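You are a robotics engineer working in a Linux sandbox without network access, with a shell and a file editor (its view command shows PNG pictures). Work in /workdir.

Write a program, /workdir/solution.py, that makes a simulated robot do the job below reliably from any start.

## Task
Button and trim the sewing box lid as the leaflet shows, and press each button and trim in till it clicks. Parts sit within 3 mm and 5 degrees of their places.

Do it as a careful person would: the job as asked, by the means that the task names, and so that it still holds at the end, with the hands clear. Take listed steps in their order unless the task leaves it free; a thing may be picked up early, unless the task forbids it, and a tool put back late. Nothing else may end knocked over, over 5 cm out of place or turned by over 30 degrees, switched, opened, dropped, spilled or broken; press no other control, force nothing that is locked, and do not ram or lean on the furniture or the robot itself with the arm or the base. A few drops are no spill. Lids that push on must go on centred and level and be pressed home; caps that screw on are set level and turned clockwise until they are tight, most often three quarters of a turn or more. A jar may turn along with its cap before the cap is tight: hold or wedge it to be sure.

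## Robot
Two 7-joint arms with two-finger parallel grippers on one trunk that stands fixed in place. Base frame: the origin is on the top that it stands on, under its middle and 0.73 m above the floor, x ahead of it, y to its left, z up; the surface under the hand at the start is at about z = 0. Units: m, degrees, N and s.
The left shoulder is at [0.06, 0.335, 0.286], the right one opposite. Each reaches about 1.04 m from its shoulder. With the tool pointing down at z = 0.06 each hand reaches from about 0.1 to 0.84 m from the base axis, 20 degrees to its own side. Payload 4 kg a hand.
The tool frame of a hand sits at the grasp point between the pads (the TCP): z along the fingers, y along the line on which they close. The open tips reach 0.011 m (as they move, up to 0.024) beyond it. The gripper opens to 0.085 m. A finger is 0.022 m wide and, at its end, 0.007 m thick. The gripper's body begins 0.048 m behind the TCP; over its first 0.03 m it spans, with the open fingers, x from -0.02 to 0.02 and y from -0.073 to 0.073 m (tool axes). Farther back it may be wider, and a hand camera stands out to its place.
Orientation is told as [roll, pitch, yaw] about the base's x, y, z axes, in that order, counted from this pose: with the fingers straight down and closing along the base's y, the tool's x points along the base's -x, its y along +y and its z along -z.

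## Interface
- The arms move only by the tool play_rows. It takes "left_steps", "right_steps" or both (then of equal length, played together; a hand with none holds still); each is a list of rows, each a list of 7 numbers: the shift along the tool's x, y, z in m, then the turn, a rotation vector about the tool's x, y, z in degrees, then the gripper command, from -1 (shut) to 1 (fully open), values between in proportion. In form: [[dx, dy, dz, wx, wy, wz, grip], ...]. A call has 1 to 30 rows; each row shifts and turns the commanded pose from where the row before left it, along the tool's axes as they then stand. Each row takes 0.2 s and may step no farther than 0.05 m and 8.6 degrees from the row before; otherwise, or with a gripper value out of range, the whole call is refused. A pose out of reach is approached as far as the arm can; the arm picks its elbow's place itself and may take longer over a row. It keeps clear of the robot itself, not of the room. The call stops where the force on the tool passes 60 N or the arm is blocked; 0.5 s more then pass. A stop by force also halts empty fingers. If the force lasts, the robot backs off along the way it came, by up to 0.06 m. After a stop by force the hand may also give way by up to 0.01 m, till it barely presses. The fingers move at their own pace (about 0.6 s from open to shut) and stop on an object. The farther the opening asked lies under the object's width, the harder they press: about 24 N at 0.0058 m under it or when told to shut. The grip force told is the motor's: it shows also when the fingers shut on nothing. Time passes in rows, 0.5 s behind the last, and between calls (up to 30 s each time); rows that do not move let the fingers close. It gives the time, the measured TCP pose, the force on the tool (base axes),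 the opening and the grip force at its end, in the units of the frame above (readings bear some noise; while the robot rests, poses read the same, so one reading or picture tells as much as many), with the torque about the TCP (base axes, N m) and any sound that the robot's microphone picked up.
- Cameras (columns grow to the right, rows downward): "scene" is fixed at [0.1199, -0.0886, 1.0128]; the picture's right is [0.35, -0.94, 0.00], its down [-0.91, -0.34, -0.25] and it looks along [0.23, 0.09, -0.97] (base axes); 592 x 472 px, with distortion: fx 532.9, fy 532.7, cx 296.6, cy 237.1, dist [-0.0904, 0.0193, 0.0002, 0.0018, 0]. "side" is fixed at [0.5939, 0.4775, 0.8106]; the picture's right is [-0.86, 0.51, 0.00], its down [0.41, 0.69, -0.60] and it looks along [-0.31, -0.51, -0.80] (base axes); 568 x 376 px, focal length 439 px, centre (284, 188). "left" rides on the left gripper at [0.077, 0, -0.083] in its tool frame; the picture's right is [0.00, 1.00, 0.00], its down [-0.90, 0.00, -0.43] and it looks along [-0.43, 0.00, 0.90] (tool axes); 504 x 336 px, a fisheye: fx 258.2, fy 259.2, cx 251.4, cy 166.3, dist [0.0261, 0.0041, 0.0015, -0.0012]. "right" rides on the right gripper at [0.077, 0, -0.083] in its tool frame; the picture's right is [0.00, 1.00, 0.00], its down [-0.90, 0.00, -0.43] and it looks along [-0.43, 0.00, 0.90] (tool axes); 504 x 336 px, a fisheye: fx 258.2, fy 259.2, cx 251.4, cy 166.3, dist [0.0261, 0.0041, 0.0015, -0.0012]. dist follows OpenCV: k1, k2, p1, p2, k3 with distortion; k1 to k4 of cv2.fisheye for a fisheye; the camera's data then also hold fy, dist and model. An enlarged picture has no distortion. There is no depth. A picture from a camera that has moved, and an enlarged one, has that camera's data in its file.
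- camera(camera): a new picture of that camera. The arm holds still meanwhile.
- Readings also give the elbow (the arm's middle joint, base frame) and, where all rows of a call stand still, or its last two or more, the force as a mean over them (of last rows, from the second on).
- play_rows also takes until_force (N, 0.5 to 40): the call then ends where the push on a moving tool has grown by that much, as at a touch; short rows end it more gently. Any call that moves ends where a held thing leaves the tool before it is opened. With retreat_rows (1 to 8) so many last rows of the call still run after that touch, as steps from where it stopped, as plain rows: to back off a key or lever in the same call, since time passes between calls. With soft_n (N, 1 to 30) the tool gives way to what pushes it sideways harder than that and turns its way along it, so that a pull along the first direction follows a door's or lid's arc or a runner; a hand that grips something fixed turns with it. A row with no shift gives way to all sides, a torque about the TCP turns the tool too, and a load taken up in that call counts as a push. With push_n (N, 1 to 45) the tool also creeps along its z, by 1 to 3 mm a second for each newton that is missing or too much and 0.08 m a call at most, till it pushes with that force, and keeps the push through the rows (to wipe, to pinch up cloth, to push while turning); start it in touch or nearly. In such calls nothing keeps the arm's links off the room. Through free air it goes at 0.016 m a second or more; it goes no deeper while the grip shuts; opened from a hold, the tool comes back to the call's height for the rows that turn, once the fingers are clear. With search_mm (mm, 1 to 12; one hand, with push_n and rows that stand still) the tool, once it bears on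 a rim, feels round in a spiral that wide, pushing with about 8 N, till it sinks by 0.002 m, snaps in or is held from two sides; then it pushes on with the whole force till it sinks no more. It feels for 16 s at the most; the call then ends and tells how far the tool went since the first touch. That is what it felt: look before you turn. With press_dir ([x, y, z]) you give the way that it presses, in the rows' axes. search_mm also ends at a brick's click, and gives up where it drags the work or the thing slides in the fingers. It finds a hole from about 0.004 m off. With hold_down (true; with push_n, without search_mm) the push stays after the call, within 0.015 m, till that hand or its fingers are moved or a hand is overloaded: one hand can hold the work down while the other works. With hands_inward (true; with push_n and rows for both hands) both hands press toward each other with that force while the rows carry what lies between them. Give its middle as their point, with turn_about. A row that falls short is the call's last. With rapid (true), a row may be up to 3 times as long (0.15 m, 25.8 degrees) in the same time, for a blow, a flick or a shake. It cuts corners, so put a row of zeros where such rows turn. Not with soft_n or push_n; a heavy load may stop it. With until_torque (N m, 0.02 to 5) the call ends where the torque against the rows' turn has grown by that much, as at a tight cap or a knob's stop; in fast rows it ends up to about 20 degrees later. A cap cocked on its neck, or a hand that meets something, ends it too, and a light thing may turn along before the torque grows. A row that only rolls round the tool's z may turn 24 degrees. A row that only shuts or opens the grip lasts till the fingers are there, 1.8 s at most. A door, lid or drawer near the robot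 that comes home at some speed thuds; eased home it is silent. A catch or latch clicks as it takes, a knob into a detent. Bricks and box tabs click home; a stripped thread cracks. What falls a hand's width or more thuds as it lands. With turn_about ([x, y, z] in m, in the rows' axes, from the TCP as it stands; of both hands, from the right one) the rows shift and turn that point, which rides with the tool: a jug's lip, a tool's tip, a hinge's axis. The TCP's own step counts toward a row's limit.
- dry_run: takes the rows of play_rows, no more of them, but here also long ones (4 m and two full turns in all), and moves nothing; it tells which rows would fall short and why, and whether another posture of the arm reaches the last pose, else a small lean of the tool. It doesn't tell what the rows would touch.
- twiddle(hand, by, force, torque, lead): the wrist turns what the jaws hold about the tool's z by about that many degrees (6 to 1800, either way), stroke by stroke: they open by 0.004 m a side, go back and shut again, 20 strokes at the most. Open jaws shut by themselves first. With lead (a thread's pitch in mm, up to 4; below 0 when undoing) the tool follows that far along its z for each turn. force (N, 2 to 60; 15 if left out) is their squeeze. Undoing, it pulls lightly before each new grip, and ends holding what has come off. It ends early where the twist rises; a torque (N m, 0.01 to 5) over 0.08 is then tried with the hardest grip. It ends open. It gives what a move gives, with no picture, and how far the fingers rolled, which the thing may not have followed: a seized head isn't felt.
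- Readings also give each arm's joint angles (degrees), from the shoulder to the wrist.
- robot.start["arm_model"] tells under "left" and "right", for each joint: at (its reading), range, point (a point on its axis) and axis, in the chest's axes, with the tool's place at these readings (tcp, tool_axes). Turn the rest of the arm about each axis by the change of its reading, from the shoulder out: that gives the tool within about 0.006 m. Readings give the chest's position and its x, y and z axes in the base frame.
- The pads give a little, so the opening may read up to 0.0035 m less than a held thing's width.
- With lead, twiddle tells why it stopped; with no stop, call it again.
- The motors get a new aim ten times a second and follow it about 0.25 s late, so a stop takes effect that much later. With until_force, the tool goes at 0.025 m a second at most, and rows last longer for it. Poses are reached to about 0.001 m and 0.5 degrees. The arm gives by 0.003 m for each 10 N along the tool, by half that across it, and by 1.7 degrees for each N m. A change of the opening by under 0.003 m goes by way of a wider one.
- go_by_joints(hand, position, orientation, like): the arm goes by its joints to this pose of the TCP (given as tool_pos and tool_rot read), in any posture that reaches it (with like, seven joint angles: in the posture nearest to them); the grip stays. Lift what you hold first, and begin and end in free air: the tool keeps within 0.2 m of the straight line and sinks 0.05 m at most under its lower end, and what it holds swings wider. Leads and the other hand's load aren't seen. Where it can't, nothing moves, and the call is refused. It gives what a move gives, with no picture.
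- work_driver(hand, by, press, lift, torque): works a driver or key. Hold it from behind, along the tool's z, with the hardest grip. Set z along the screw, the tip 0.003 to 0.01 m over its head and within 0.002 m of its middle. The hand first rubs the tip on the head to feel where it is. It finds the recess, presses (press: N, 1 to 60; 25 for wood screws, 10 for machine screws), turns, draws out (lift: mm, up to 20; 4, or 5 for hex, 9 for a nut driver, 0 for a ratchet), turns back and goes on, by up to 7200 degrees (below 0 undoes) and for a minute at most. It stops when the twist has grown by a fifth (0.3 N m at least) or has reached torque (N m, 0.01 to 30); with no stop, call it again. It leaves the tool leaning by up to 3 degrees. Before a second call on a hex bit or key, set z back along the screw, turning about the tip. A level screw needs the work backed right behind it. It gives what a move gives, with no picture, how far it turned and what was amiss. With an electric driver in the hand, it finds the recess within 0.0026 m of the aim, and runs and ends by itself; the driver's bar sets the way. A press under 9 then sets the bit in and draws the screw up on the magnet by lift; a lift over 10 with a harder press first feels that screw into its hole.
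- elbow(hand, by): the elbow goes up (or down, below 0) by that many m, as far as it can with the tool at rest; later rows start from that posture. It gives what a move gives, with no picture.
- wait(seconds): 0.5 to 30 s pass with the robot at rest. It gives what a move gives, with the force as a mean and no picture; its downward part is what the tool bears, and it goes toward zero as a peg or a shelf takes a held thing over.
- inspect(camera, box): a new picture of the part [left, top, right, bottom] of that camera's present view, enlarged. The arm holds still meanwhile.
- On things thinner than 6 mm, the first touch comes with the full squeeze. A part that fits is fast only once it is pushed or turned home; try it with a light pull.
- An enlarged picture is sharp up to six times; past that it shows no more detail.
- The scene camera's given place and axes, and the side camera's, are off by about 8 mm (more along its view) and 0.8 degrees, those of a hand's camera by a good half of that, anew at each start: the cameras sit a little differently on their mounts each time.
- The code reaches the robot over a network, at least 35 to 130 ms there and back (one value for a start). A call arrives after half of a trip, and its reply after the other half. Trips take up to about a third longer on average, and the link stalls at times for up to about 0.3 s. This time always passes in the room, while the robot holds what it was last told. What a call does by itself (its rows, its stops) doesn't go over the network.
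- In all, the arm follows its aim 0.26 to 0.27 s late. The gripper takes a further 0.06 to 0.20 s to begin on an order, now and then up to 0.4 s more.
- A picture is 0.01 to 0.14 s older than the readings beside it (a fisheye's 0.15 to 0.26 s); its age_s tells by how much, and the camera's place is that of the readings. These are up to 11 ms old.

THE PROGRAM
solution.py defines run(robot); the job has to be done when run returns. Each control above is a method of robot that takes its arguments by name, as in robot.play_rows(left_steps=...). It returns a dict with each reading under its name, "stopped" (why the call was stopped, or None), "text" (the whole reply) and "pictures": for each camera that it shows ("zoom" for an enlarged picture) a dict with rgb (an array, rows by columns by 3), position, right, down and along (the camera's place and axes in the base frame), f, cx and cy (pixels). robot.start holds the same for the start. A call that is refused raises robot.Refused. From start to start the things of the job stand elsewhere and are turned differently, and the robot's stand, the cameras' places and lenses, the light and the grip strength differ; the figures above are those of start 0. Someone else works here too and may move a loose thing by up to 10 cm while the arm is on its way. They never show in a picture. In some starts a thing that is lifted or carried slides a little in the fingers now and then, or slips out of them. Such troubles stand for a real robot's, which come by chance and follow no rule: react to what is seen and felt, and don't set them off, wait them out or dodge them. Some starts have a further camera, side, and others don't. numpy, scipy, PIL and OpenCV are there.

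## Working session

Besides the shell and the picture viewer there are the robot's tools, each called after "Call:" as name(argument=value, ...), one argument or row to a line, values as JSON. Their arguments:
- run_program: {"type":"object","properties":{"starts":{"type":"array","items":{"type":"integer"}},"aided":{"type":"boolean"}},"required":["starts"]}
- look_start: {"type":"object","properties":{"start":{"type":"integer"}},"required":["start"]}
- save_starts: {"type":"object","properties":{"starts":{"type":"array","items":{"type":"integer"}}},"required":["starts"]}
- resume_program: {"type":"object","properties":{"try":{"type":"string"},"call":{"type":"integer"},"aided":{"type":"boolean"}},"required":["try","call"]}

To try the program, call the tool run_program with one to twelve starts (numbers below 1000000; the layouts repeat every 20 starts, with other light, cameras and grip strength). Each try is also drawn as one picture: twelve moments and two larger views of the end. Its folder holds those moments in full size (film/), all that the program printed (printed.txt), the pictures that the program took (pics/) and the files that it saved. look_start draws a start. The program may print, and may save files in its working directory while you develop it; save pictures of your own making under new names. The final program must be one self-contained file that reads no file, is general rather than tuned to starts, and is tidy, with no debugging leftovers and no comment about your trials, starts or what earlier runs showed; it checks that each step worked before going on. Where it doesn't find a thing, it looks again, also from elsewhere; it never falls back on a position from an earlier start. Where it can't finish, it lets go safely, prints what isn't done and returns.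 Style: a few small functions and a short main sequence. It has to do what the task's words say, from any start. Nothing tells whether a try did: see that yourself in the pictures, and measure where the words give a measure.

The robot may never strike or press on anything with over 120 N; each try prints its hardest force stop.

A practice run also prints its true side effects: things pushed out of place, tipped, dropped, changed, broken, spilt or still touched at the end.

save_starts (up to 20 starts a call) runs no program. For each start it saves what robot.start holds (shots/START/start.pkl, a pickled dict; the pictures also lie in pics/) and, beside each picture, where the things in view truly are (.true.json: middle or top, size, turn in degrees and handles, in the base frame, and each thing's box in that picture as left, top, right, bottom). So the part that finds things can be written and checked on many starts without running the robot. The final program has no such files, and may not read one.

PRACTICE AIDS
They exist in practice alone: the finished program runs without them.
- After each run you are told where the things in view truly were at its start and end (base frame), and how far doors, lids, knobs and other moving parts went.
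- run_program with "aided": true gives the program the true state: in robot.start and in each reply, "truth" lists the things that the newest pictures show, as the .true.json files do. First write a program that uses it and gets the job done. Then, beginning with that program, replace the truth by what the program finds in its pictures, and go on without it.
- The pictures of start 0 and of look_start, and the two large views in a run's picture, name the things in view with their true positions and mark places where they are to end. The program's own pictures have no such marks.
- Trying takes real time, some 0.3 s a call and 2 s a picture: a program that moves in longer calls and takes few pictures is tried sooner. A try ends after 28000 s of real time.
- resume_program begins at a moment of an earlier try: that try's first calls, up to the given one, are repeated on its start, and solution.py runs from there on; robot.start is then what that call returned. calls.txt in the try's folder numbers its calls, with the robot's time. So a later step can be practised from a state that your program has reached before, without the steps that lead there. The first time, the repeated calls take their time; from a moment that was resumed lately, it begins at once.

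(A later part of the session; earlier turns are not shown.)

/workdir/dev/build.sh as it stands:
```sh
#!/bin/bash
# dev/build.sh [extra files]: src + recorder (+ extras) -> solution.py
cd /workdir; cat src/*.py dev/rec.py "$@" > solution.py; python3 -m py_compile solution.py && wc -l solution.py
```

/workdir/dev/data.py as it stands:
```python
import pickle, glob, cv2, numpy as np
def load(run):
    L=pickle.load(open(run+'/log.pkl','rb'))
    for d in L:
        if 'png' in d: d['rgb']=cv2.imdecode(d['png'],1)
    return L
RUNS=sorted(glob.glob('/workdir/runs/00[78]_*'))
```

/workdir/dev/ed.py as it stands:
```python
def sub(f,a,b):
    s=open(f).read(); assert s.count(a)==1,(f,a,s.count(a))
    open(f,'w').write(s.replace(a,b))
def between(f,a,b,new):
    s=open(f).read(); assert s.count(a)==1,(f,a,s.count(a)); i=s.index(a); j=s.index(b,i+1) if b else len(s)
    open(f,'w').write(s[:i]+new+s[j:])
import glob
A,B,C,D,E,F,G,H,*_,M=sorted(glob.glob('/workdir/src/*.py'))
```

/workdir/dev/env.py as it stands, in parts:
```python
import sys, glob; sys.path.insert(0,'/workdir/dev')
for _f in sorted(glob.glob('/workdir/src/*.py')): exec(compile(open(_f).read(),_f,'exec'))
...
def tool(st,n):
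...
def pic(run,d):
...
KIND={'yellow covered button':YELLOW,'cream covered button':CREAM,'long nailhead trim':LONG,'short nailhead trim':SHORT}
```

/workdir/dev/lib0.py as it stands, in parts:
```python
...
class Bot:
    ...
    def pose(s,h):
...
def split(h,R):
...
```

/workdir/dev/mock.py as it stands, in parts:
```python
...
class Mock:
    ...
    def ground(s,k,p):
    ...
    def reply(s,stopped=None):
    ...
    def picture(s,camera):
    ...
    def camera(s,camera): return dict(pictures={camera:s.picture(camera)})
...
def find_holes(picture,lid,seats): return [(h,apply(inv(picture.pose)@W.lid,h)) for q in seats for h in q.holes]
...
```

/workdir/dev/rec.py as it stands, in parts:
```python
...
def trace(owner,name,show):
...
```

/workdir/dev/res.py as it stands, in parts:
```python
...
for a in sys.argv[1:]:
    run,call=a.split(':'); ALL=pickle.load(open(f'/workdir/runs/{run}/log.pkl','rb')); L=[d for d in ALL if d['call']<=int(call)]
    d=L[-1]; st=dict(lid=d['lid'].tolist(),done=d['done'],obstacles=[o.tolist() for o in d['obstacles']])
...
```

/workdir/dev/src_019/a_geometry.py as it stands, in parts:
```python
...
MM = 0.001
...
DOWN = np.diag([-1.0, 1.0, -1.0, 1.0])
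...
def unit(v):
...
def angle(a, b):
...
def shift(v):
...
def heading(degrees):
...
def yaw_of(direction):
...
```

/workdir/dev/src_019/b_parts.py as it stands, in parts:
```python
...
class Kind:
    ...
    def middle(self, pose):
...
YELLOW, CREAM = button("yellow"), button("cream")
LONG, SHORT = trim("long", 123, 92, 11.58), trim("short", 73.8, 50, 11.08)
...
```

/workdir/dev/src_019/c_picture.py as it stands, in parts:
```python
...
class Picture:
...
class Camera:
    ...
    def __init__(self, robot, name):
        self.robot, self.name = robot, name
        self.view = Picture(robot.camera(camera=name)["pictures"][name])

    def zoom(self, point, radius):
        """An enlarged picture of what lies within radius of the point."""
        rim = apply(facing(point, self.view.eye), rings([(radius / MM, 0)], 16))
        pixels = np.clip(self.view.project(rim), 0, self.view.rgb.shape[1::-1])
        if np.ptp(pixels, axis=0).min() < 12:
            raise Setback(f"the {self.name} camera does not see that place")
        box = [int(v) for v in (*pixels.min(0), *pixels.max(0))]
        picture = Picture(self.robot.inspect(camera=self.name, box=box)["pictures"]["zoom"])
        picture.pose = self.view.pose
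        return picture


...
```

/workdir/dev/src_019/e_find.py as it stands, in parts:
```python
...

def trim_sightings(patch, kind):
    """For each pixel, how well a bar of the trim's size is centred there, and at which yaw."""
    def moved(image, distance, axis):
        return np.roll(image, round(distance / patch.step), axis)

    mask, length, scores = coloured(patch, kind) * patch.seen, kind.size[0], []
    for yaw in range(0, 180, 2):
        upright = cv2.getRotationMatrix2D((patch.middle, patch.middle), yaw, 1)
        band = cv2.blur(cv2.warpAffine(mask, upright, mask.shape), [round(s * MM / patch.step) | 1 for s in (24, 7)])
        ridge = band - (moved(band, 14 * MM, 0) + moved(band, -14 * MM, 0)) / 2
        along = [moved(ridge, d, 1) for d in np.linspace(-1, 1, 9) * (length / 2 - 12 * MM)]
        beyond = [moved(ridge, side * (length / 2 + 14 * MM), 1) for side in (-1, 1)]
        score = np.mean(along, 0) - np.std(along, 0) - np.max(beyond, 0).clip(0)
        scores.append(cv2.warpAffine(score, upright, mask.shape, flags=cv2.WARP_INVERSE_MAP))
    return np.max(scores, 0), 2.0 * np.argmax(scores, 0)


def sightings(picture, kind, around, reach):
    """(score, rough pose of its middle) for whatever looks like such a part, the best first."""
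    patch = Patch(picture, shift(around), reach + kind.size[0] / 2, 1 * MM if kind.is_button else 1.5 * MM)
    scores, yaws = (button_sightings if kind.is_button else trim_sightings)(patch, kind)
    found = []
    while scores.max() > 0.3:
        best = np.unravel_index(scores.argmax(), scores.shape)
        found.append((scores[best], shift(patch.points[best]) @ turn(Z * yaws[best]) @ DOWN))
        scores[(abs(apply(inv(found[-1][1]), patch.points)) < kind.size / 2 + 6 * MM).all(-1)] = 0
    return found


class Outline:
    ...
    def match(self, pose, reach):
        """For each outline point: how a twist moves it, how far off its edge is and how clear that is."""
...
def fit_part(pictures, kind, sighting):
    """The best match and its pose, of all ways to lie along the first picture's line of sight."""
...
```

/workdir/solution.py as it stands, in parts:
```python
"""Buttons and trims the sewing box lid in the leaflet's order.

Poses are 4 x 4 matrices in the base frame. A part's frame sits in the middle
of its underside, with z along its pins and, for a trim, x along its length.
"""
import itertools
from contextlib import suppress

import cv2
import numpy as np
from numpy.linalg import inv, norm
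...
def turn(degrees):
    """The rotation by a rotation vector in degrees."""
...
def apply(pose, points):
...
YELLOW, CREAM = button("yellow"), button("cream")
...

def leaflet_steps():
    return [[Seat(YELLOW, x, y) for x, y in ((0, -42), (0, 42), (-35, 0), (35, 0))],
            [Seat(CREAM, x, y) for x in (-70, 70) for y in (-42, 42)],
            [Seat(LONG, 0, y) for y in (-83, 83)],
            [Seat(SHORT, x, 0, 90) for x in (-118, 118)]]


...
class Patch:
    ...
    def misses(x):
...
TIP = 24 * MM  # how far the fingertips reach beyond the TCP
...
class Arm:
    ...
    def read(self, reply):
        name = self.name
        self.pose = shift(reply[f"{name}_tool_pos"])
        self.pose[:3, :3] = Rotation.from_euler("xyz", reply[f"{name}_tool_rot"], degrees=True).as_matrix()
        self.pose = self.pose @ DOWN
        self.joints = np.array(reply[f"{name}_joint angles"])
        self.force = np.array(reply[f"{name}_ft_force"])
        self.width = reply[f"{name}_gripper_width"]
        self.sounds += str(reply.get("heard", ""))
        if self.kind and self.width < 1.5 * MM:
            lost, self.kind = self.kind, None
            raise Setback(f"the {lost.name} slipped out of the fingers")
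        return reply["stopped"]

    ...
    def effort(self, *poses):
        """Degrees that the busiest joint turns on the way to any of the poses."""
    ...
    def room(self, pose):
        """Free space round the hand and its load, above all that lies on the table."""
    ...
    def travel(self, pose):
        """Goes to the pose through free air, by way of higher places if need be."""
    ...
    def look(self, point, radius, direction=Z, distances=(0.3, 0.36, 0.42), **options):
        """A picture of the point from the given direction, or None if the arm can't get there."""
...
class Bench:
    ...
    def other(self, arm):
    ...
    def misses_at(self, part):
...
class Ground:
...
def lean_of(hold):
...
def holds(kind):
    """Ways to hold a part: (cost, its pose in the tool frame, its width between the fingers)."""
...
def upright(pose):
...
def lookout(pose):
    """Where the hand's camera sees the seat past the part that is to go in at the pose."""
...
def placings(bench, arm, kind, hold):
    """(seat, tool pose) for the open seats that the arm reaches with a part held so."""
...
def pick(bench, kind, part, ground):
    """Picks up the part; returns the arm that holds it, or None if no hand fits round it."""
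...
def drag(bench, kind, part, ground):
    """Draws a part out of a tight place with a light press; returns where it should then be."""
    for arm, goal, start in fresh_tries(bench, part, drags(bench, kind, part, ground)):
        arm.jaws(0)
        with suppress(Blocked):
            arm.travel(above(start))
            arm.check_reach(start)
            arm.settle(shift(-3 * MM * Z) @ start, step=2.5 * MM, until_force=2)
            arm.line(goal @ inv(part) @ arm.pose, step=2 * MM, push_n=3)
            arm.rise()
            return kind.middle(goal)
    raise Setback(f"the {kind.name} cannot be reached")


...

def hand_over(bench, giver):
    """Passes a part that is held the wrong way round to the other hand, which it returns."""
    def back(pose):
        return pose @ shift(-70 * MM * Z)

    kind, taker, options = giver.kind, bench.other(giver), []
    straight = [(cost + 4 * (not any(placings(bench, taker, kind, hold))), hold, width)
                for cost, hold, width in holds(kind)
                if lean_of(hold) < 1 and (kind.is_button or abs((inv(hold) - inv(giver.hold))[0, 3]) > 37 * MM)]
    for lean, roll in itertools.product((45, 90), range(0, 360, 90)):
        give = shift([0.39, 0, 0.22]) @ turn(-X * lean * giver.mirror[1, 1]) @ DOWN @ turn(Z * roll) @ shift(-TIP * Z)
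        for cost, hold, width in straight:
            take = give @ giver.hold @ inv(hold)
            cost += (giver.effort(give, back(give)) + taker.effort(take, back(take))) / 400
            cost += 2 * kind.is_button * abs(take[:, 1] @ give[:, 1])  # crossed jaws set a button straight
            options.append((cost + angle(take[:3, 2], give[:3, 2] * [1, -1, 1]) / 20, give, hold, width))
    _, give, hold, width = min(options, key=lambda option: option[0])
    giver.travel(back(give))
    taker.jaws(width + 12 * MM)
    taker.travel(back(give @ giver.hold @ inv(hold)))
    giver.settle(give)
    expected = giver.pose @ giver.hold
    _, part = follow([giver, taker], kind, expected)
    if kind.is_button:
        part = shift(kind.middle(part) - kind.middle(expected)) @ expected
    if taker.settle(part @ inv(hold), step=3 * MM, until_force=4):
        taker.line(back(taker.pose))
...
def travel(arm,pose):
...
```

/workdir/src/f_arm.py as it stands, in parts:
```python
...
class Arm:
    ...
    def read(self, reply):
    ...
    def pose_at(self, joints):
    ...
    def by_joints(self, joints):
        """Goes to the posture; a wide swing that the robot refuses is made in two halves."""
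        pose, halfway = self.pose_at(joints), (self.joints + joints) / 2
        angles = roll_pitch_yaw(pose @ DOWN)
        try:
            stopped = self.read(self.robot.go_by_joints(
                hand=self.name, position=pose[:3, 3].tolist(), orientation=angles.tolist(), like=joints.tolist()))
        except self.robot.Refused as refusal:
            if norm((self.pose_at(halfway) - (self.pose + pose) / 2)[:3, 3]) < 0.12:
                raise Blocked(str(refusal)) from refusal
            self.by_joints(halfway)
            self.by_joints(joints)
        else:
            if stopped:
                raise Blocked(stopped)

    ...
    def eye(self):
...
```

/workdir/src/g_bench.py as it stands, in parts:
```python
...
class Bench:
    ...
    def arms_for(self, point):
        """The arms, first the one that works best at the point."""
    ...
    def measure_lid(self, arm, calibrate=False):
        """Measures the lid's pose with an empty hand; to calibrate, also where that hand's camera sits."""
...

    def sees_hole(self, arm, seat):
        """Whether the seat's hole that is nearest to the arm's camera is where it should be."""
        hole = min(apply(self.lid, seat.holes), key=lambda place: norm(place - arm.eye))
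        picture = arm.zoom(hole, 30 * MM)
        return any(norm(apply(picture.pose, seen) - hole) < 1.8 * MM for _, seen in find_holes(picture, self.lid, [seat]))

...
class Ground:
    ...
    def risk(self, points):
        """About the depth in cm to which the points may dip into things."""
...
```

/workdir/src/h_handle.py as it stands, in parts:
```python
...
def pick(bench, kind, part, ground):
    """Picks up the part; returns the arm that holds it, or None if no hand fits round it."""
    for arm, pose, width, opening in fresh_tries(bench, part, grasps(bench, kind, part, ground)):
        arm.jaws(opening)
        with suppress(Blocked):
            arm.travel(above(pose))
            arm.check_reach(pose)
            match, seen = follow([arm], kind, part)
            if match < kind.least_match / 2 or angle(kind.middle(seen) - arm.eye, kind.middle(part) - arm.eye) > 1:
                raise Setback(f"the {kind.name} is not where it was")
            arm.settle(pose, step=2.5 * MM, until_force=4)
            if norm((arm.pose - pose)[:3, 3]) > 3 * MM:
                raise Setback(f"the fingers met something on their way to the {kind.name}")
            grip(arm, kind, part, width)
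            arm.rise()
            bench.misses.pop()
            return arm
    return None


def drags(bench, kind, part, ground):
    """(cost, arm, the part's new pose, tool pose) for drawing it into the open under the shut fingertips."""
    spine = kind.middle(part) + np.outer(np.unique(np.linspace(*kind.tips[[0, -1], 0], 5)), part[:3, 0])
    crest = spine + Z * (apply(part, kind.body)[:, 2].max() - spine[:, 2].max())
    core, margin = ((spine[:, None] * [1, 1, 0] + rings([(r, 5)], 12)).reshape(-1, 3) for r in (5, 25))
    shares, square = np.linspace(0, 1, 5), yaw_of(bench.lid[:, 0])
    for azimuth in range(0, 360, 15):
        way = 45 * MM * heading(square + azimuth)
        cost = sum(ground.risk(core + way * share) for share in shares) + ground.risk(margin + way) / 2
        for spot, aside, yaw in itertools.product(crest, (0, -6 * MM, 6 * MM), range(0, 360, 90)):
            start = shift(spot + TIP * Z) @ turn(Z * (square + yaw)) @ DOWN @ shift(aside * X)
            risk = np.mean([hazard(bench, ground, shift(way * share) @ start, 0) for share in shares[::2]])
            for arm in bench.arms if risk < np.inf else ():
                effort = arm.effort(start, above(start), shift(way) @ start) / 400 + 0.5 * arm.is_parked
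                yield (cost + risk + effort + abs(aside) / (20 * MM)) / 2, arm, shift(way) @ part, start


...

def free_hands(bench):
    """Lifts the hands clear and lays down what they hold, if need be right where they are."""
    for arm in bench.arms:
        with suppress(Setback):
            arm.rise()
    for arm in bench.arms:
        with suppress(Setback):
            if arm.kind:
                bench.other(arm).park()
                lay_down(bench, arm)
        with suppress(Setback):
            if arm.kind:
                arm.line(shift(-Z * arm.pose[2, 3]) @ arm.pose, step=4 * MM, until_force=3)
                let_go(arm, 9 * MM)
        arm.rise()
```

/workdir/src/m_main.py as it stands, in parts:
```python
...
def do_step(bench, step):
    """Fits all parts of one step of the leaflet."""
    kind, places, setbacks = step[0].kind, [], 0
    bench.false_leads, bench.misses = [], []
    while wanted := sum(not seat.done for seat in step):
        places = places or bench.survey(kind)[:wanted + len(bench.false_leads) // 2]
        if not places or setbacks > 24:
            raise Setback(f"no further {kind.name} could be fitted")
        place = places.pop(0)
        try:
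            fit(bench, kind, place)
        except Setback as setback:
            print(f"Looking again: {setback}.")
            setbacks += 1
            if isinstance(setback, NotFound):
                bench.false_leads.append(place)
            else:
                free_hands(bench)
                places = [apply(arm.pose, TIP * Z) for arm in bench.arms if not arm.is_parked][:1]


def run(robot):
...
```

```bash
cd /workdir && cat > /tmp/e.py <<'E'
exec(open('dev/ed.py').read())
sub(C,'''        self.view = Picture(robot.camera(camera=name)["pictures"][name])
''','''        self.view = Picture(robot.camera(camera=name)["pictures"][name])
        self.casts = [self.view.cast]
''')
sub(C,'''        picture.pose = self.view.pose
''','''        self.casts.append(picture.cast)
        usual = np.median(self.casts, 0)  # a picture with little grey in it misjudges its colour cast
        picture.pose, picture.cast = self.view.pose, np.clip(picture.cast, usual - 0.05, usual + 0.05)
''')
sub(E,"while scores.max() > 0.3:","while scores.max() > (0.3 if kind.is_button else 0.2):")
sub(F,"if norm((self.pose_at(halfway) - (self.pose + pose) / 2)[:3, 3]) < 0.12:","if abs(joints - self.joints).max() < 60:")
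sub(H,'''            if match < kind.least_match / 2 or angle(kind.middle(seen) - arm.eye, kind.middle(part) - arm.eye) > 1:
''','''            off = angle(kind.middle(seen) - arm.eye, kind.middle(part) - arm.eye)
            if match < kind.least_match / 2 or off > (1 if kind.is_button else 2):
''')
sub(H,'''        way = 45 * MM * heading(square + azimuth)
        cost = sum(ground.risk(core + way * share) for share in shares) + ground.risk(margin + way) / 2
''','''        way = (40 * MM + kind.size[0] / 5) * heading(square + azimuth)
        cost = sum(ground.risk(core + way * share) for share in shares) + ground.risk(margin + way) / 2
        cost += 1 - unit(way) @ unit((part - bench.lid)[:3, 3])
''')
E
python3 /tmp/e.py; cat > /tmp/t.py <<'E'
exec(open('/workdir/dev/env.py').read())
L=load('/workdir/runs/022_start37')
for d in L:
    if d['call'] in (1147,1148,1193) or 1208<d['call']<1340 and 'spot' in d['stack']:
        p=pic('',d); print(d['call'],d['cam'],[(round(float(s),2),(q[:2,3]*1000).astype(int).tolist(),round(yaw_of(q[:,0]))) for s,q in sightings(p,LONG,np.array([.33,-.24,.02]),.25)])
E
python3 /tmp/t.py; grep -h survey runs/022_start37/trace.txt | tail -12 | cut -c1-100 | head -8
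```

```text
1147 scene [(0.42, [274, -76], -86), (0.29, [444, -64], -88), (0.28, [322, -270], -168)]
1148 scene [(0.46, [274, -76], -86), (0.32, [324, -271], -170), (0.32, [442, -63], -86)]
1193 right [(0.31, [321, -278], -170)]
1274 right [(0.22, [322, -274], -172)]
[1205 2256s] survey long trim [[442, -65], [323, -272]]
[1271 2360s] survey long trim [[323, -270], [442, -66]]
[1337 2467s] survey long trim [[442, -66], [323, -270]]
[1408 2576s] survey long trim [[440, -67], [323, -272]]
[1477 2684s] survey long trim [[442, -63], [323, -270]]
[1546 2794s] survey long trim [[443, -75], [323, -270]]
[1615 2906s] survey long trim [[442, -63], [323, -272]]
[1684 3017s] survey long trim [[442, -64], [323, -270]]
```

```bash
cd /workdir && cat > /tmp/t.py <<'E'
exec(open('/workdir/dev/env.py').read())
import inspect
src=open('/workdir/src/e_find.py').read(); i=src.index('def trim_sightings'); j=src.index('def sightings')
V={}
for w in (.5,.3):
    g=dict(globals()); exec(src[i:j].replace("(moved(band, 14 * MM, 0) + moved(band, -14 * MM, 0)) / 2",f"np.tensordot([1-{w},{w}],np.sort([moved(band, 14 * MM, 0), moved(band, -14 * MM, 0)],0),1)"),g); V[w]=g['trim_sightings']
NAMES={v:k for k,v in KIND.items()}
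res={w:[] for w in V}
for run in sorted(glob.glob('/workdir/runs/022_*'))+sorted(glob.glob('/workdir/runs/015_*'))[::2]:
    L=[d for d in pickle.load(open(run+'/log.pkl','rb')) if 'done' in d and sum(d['done'])>=7 and ('spot' in d['stack'] or d['cam']=='scene')]
    L=[d for d in L if all(d['done'][4:8]) or any(d['done'][8:])]
    for d in L[::max(len(L)//7,1)]:
        kind=SHORT if all(d['done'][8:10]) else LONG; p=pic('',dict(d,rgb=cv2.imdecode(d['png'],1)))
        ray=p.pose[:3,:3]@np.r_[(np.array(p.rgb.shape[1::-1])/2-p.centre)/p.focal,1]; c=p.eye+ray*(.02-p.eye[2])/ray[2]; reach=.25 if d['cam']=='scene' else .12
        T=[np.array(t['centre']) for t in d['truth'] or [] if t['name']==NAMES[kind]]
        loose=[t for t in T if abs(t[2]-.027)>.002 and norm((t-c)[:2])<reach]
        for w in V:
            trim_sightings=V[w]; S=sightings(p,kind,c,reach)
            tr=[max([s for s,q in S if norm((q[:3,3]-t)[:2])<.025],default=0) for t in loose]
            fa=max([s for s,q in S if all(norm((q[:3,3]-t)[:2])>.025 for t in T)],default=0)
            if tr: res[w].append((min(tr),fa))
np.set_printoptions(precision=2,suppress=True)
for w in V:
    r=np.array(res[w]); print(w,len(r),'true',np.sort(r[:,0])[:12],np.median(r[:,0]),'false',np.sort(r[:,1])[-8:],'margin',np.sort(r[:,0]-r[:,1])[:8])
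E
timeout 570 python3 /tmp/t.py
```

```text
0.5 108 true [0.27 0.29 0.33 0.42 0.44 0.46 0.46 0.47 0.48 0.48 0.49 0.49] 0.6457398231158268 false [0.6  0.61 0.62 0.63 0.74 0.75 0.76 0.84] margin [-0.22 -0.05 -0.03 -0.01 -0.    0.01  0.02  0.04]
0.3 108 true [0.43 0.44 0.45 0.46 0.46 0.48 0.49 0.5  0.5  0.5  0.5  0.5 ] 0.6531603041956375 false [0.62 0.65 0.66 0.68 0.77 0.78 0.82 0.86] margin [-0.24 -0.02  0.    0.01  0.02  0.02  0.02  0.03]
```

```bash
cd /workdir && cat > /tmp/e.py <<'E'
exec(open('dev/ed.py').read())
sub(E,"while scores.max() > (0.3 if kind.is_button else 0.2):","while scores.max() > 0.3:")
sub(E,'''        ridge = band - (moved(band, 14 * MM, 0) + moved(band, -14 * MM, 0)) / 2
''','''        flanks = [moved(band, side * 14 * MM, 0) for side in (-1, 1)]
        ridge = band - 0.65 * np.minimum(*flanks) - 0.35 * np.maximum(*flanks)
''')
sub(M,'''            if isinstance(setback, NotFound):
                bench.false_leads.append(place)
            else:
                free_hands(bench)
''','''            free_hands(bench)
            if isinstance(setback, NotFound) or setbacks % 5 == 0:
                bench.false_leads.append(place)
            else:
''')
E
python3 /tmp/e.py; grep -h "fit_part.*trim" runs/02[2]_*/trace.txt runs/01[459]_*/trace.txt | python3 -c "
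import sys,re,numpy as np
R=[]
for l in sys.stdin:
    m=re.search(r'match (\S+) .*tilt (\S+) err \[([^\]]*)\] true tilt (\S+)',l)
    if m:
        e=np.array(m[3].split(),float); R.append((float(m[1]),float(m[2]),float(m[4]),np.linalg.norm(e)))
R=np.array(R); np.set_printoptions(suppress=True,precision=2)
bad=(R[:,3]>4)|(abs(R[:,1]-R[:,2])>15); print(len(R),R[bad])
for lo,hi in((0,30),(30,150),(150,181)): s=R[~bad&(R[:,2]>=lo)&(R[:,2]<hi)]; print(lo,len(s),np.percentile(s[:,0],[0,5,50]),np.percentile(s[:,3],[50,95,100]))
"; grep -h "fit_part.*button" runs/02[2]_*/trace.txt runs/01[459]_*/trace.txt | python3 -c "
import sys,re,numpy as np
R=[]
for l in sys.stdin:
    m=re.search(r'match (\S+) .*tilt (\S+) err \[([^\]]*)\] true tilt (\S+)',l)
    if m:
        e=np.array(m[3].split(),float); R.append((float(m[1]),float(m[2]),float(m[4]),np.linalg.norm(e),'cream' in l))
R=np.array(R); np.set_printoptions(suppress=True,precision=2)
bad=(R[:,3]>4)|(abs(R[:,1]-R[:,2])>15); print(len(R),R[bad&(R[:,0]>.1)])
for c in (0,1): s=R[~bad&(R[:,4]==c)]; print(c,len(s),np.sort(s[:,0])[:8],np.percentile(s[:,3],[50,95,100]))
"
```

```text
261 [[  0.11  97.2   90.     9.46]
 [  0.1  100.4   90.     9.44]
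 [  0.11  96.6   90.     9.54]
 [  0.1   96.7   90.     9.92]
 [  0.14 178.6    0.    24.86]
 [  0.03 118.4    0.   173.22]
 [  0.05 114.5    0.   175.64]
 [  0.05 114.5    0.   175.46]
 [  0.05 173.2    0.   170.41]
 [  0.05 116.2    0.   175.16]
 [  0.03  94.1    0.   166.68]
 [  0.05  64.2    0.   168.11]
 [  0.05 115.     0.   175.18]]
0 150 [0.11 0.13 0.18] [0.97 1.59 1.92]
30 67 [0.09 0.1  0.11] [1.08 1.71 1.97]
150 31 [0.1  0.13 0.14] [1.22 1.98 2.09]
664 []
0 300 [0.28 0.28 0.3  0.3  0.32 0.33 0.34 0.34] [0.71 1.12 1.71]
1 245 [0.05 0.07 0.11 0.15 0.18 0.23 0.23 0.24] [0.77 1.22 1.5 ]
```

```bash
cd /workdir && grep "fit_part cream" runs/02[2]_*/trace.txt runs/01[459]_*/trace.txt | grep -E "match 0\.(0[5-9]|1[0-9])" | sed 's/  */ /g' | grep -E "err \[ ?-?[01]\.[0-9]? -?[01]\." | cut -c6-130; cat > /tmp/t.py <<'E'
exec(open('/workdir/dev/env.py').read())
import re
for run in ('022_start22','022_start21','022_start20'):
  L=load('/workdir/runs/'+run)
  for l in open(f'/workdir/runs/{run}/trace.txt'):
    m=re.match(r'\[(\d+) \S+ fit_part cream button n3 match (\S+) \[([^\]]*)\].*err \[([^\]]*)\]',l)
    if m and float(m[2])<.2 and norm(np.array(m[4].split(),float))<4:
        V=[d for d in L if d['call']<=int(m[1])][-3:]; usual=np.median([pic('',d).cast for d in L if d['cam']==V[0]['cam'] and d['call']<int(m[1])][::3],0)
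        P=[pic('',d) for d in V]
        for p in P: p.cast=np.clip(p.cast,usual-.05,usual+.05)
        print(run,m[1],m[2],'->',fit_part(P,CREAM,shift(np.array(m[3].split(),float)/1000)@DOWN)[0])
E
timeout 500 python3 /tmp/t.py
```

```text
022_start22/trace.txt:[534 1014s] fit_part cream button n3 match 0.05 [335.3 -89.4 27.1] tilt 0.6 err [-0.7 -0.4 -0.9] true t
022_start22/trace.txt:[673 1279s] fit_part cream button n3 match 0.07 [409.1 -81.9 40.7] tilt 113.6 err [0.1 0.1 0.7] true ti
022_start22/trace.txt:[691 1307s] fit_part cream button n3 match 0.18 [336. -89.8 26.9] tilt 2.8 err [-0. -0.8 -1.1] true til
022_start22/trace.txt:[807 1492s] fit_part cream button n3 match 0.15 [408.9 -81.6 40.8] tilt 112.8 err [-0.1 0.4 0.8] true t
022_start22/trace.txt:[1152 2025s] fit_part cream button n3 match 0.11 [409.1 -82.7 39.3] tilt 110.8 err [ 0.1 -0.7 -0.7] tru
022_start22 534 0.05 -> 0.4299892442532928
022_start22 673 0.07 -> 0.3779427632508053
022_start22 691 0.18 -> 0.4133281582549433
022_start22 807 0.15 -> 0.3612158017058525
022_start22 1152 0.11 -> 0.3961103925081775
```

```bash
cd /workdir && cat > /tmp/e.py <<'E'
exec(open('dev/ed.py').read())
sub(G,'''        with suppress(Setback):
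            self.measure_lid(self.arms_for(self.lid[:3, 3])[0])
        leads, places''','''        self.check_lid()
        leads, places''')
sub(G,'''    def sees_hole(self''','''    def check_lid(self):
        with suppress(Setback):
            self.measure_lid(self.arms_for(self.lid[:3, 3])[0])

    def sees_hole(self''')
sub(M,'''if not arm.is_parked][:1]
''','''if not arm.is_parked][:1]
                bench.check_lid()
''')
E
python3 /tmp/e.py; awk 'length>120{print FILENAME":"FNR": "$0}' src/*.py; python3 -m pyflakes --version; python3 -m pycodestyle --version; cat src/m_main.py
```

```text
src/g_bench.py:112:         return any(norm(apply(picture.pose, seen) - hole) < 1.8 * MM for _, seen in find_holes(picture, self.lid, [seat]))
src/g_bench.py:124:             doubts = sum(norm((place - miss)[:2]) < 25 * MM for miss in self.false_leads) + (kind is YELLOW and any(seats))
src/h_handle.py:74:         if seat.kind is kind and arm.effort(pose, lookout(pose), upright(pose)) < np.inf and arm.room(lookout(pose)) > 0:
# ---------------------------------------------------------------- the job

def fit(bench, kind, place):
    """Takes the part at or near the place, turns it pins down, puts it in and presses it home."""
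    for _ in range(6):
        part, ground = bench.examine(kind, place)
        for seat in bench.seats_holding(kind, part):
            if seat.kind is kind:
                return press_home(bench, go_over(bench, seat), seat)
        arm = bench.misses_at(part) % 3 < 2 and pick(bench, kind, part, ground)
        if not arm:
            place = drag(bench, kind, part, ground)
            continue
        if lean_of(arm.hold) > (125 if kind.is_button else MAX_LEAN):
            arm = hand_over(bench, arm)
        if lean_of(arm.hold) < MAX_LEAN:
            return press_home(bench, arm, insert(bench, arm))
        place = lay_down(bench, arm)
    raise Setback(f"the {kind.name} cannot be taken the right way up")


def do_step(bench, step):
    """Fits all parts of one step of the leaflet."""
    kind, places, setbacks = step[0].kind, [], 0
    bench.false_leads, bench.misses = [], []
    while wanted := sum(not seat.done for seat in step):
        places = places or bench.survey(kind)[:wanted + len(bench.false_leads) // 2]
        if not places or setbacks > 24:
            raise Setback(f"no further {kind.name} could be fitted")
        place = places.pop(0)
        try:
            fit(bench, kind, place)
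        except Setback as setback:
            print(f"Looking again: {setback}.")
            setbacks += 1
            free_hands(bench)
            if isinstance(setback, NotFound) or setbacks % 5 == 0:
                bench.false_leads.append(place)
            else:
                places = [apply(arm.pose, TIP * Z) for arm in bench.arms if not arm.is_parked][:1]
                bench.check_lid()


def run(robot):
    steps = leaflet_steps()
    bench = Bench(robot, [seat for step in steps for seat in step])
    try:
        bench.get_ready()
        for step in steps:
            do_step(bench, step)
    except (Setback, robot.Refused) as trouble:
        print(f"Stopped: {trouble}.")
        free_hands(bench)
    bench.park()
    missing = [seat.kind.name for seat in bench.open_seats()]
    print(f"Not done: {', '.join(missing)}." if missing else "All buttons and trims are pressed home.")
python3.13: No module named pyflakes
python3.13: No module named pycodestyle
```

```bash
cd /workdir && cat > /tmp/e.py <<'E'
exec(open('dev/ed.py').read())
sub(G,'''        return any(norm(apply(picture.pose, seen) - hole) < 1.8 * MM for _, seen in find_holes(picture, self.lid, [seat]))
''','''        seen = [apply(picture.pose, sight) for _, sight in find_holes(picture, self.lid, [seat])]
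        return any(norm(place - hole) < 1.8 * MM for place in seen)
''')
sub(G,'''            doubts = sum(norm((place - miss)[:2]) < 25 * MM for miss in self.false_leads) + (kind is YELLOW and any(seats))
''','''            doubts = sum(norm((place - lead)[:2]) < 25 * MM for lead in self.false_leads)
            doubts += kind is YELLOW and any(seats)
''')
sub(H,'''        if seat.kind is kind and arm.effort(pose, lookout(pose), upright(pose)) < np.inf and arm.room(lookout(pose)) > 0:
''','''        waiting = lookout(pose)
        if seat.kind is kind and arm.effort(pose, waiting, upright(pose)) < np.inf and arm.room(waiting) > 0:
''')
sub(H,'''            return kind.middle(goal)
''','''            return kind.middle(goal)
    bench.misses.append((part, part))
''')
sub(M,'''        arm = bench.misses_at(part) % 3 < 2 and pick(bench, kind, part, ground)
        if not arm:
''','''        missed_twice = bench.misses_at(part) % 3 == 2
        arm = None if missed_twice else pick(bench, kind, part, ground)
        if arm is None:
''')
between(A,'"""Buttons and trims','import itertools','''"""Buttons and trims the sewing box lid in the leaflet's order.

Each part is found by colour, measured by its outline in three hand-camera
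pictures, picked up, turned pins down if need be, set into its holes by feel
and pressed till it clicks. A step that fails is taken up from a fresh look.

Poses are 4 x 4 matrices in the base frame. A part's frame sits in the middle
of its underside, with z along its pins and, for a trim, x along its length.
"""
''')
sub(B,'''def leaflet_steps():
''','''def leaflet_steps():
    """Yellow buttons in the inner eyelets, cream ones in the corners, then the long and the short trims."""
''')
E
python3 /tmp/e.py; awk 'length>120' src/*.py; tail -c 50 src/m_main.py | xxd | tail -1; dev/build.sh; OMP_NUM_THREADS=1 timeout 400 python3 dev/mock.py 101 110 | tail -3; cat src/*.py > solution.py; python3 - <<'E'
import ast,re
s=open('/workdir/solution.py').read(); t=ast.parse(s)
names=[n.name for n in ast.walk(t) if isinstance(n,(ast.FunctionDef,ast.ClassDef))]+[x.id for n in t.body if isinstance(n,ast.Assign) for x in ast.walk(n.targets[0]) if isinstance(x,ast.Name)]+[n.attr for n in ast.walk(t) if isinstance(n,ast.Attribute) and isinstance(n.ctx,ast.Store)]
print('unused',{n for n in names if len(re.findall(r'\b'+n+r'\b',s))<2}, [a for a in ('.force',) if s.count(a)<2])
print(sorted([(n.end_lineno-n.lineno+1,n.name) for n in ast.walk(t) if isinstance(n,ast.FunctionDef)])[-6:], s.count('\n'))
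E
```

```text
1446 solution.py
101 12 seated 373 calls 34 s | All buttons and trims are pressed home. 
110 12 seated 380 calls 34 s | All buttons and trims are pressed home. 
unused {'run'} ['.force']
[(19, 'press_home'), (20, 'do_step'), (20, 'fit_lid'), (20, 'insert'), (21, 'posture'), (36, 'hand_over')] 1360bash: xxd: command not found
```

```bash
cd /workdir && cat > /tmp/e.py <<'E'
exec(open('dev/ed.py').read())
sub(F,'''        self.force = np.array(reply[f"{name}_ft_force"])
''','')
between(H,'def hand_over(','    giver.travel(back(give))','''def back(pose):
    return pose @ shift(-70 * MM * Z)


def meetings(bench, giver, taker):
    """(cost, the giver's pose, the taker's hold, the part's width) for the ways to pass the part on."""
    kind = giver.kind
    straight = [(cost + 4 * (not any(placings(bench, taker, kind, hold))), hold, width)
                for cost, hold, width in holds(kind)
                if lean_of(hold) < 1 and (kind.is_button or abs((inv(hold) - inv(giver.hold))[0, 3]) > 37 * MM)]
    for lean, roll in itertools.product((45, 90), range(0, 360, 90)):
        give = shift([0.39, 0, 0.22]) @ turn(-X * lean * giver.mirror[1, 1]) @ DOWN @ turn(Z * roll) @ shift(-TIP * Z)
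        for cost, hold, width in straight:
            take = give @ giver.hold @ inv(hold)
            cost += (giver.effort(give, back(give)) + taker.effort(take, back(take))) / 400
            cost += 2 * kind.is_button * abs(take[:, 1] @ give[:, 1])  # crossed jaws set a button straight
            yield cost + angle(take[:3, 2], give[:3, 2] * [1, -1, 1]) / 20, give, hold, width


def hand_over(bench, giver):
    """Passes a part that is held the wrong way round to the other hand, which it returns."""
    kind, taker = giver.kind, bench.other(giver)
    _, give, hold, width = min(meetings(bench, giver, taker), key=lambda meeting: meeting[0])
''')
E
python3 /tmp/e.py; dev/build.sh; OMP_NUM_THREADS=1 timeout 400 python3 dev/mock.py 100 114 | tail -3; cat src/*.py > solution.py; tail -c 20 solution.py | od -c | tail -2; md5sum solution.py
```

```text
1451 solution.py
100 12 seated 374 calls 34 s | All buttons and trims are pressed home. 
114 12 seated 378 calls 35 s | All buttons and trims are pressed home. 
0000020   .   "   )  \n
0000024
7ead7d4f7ec696a0dc0b61cca6a6f659  solution.py
```

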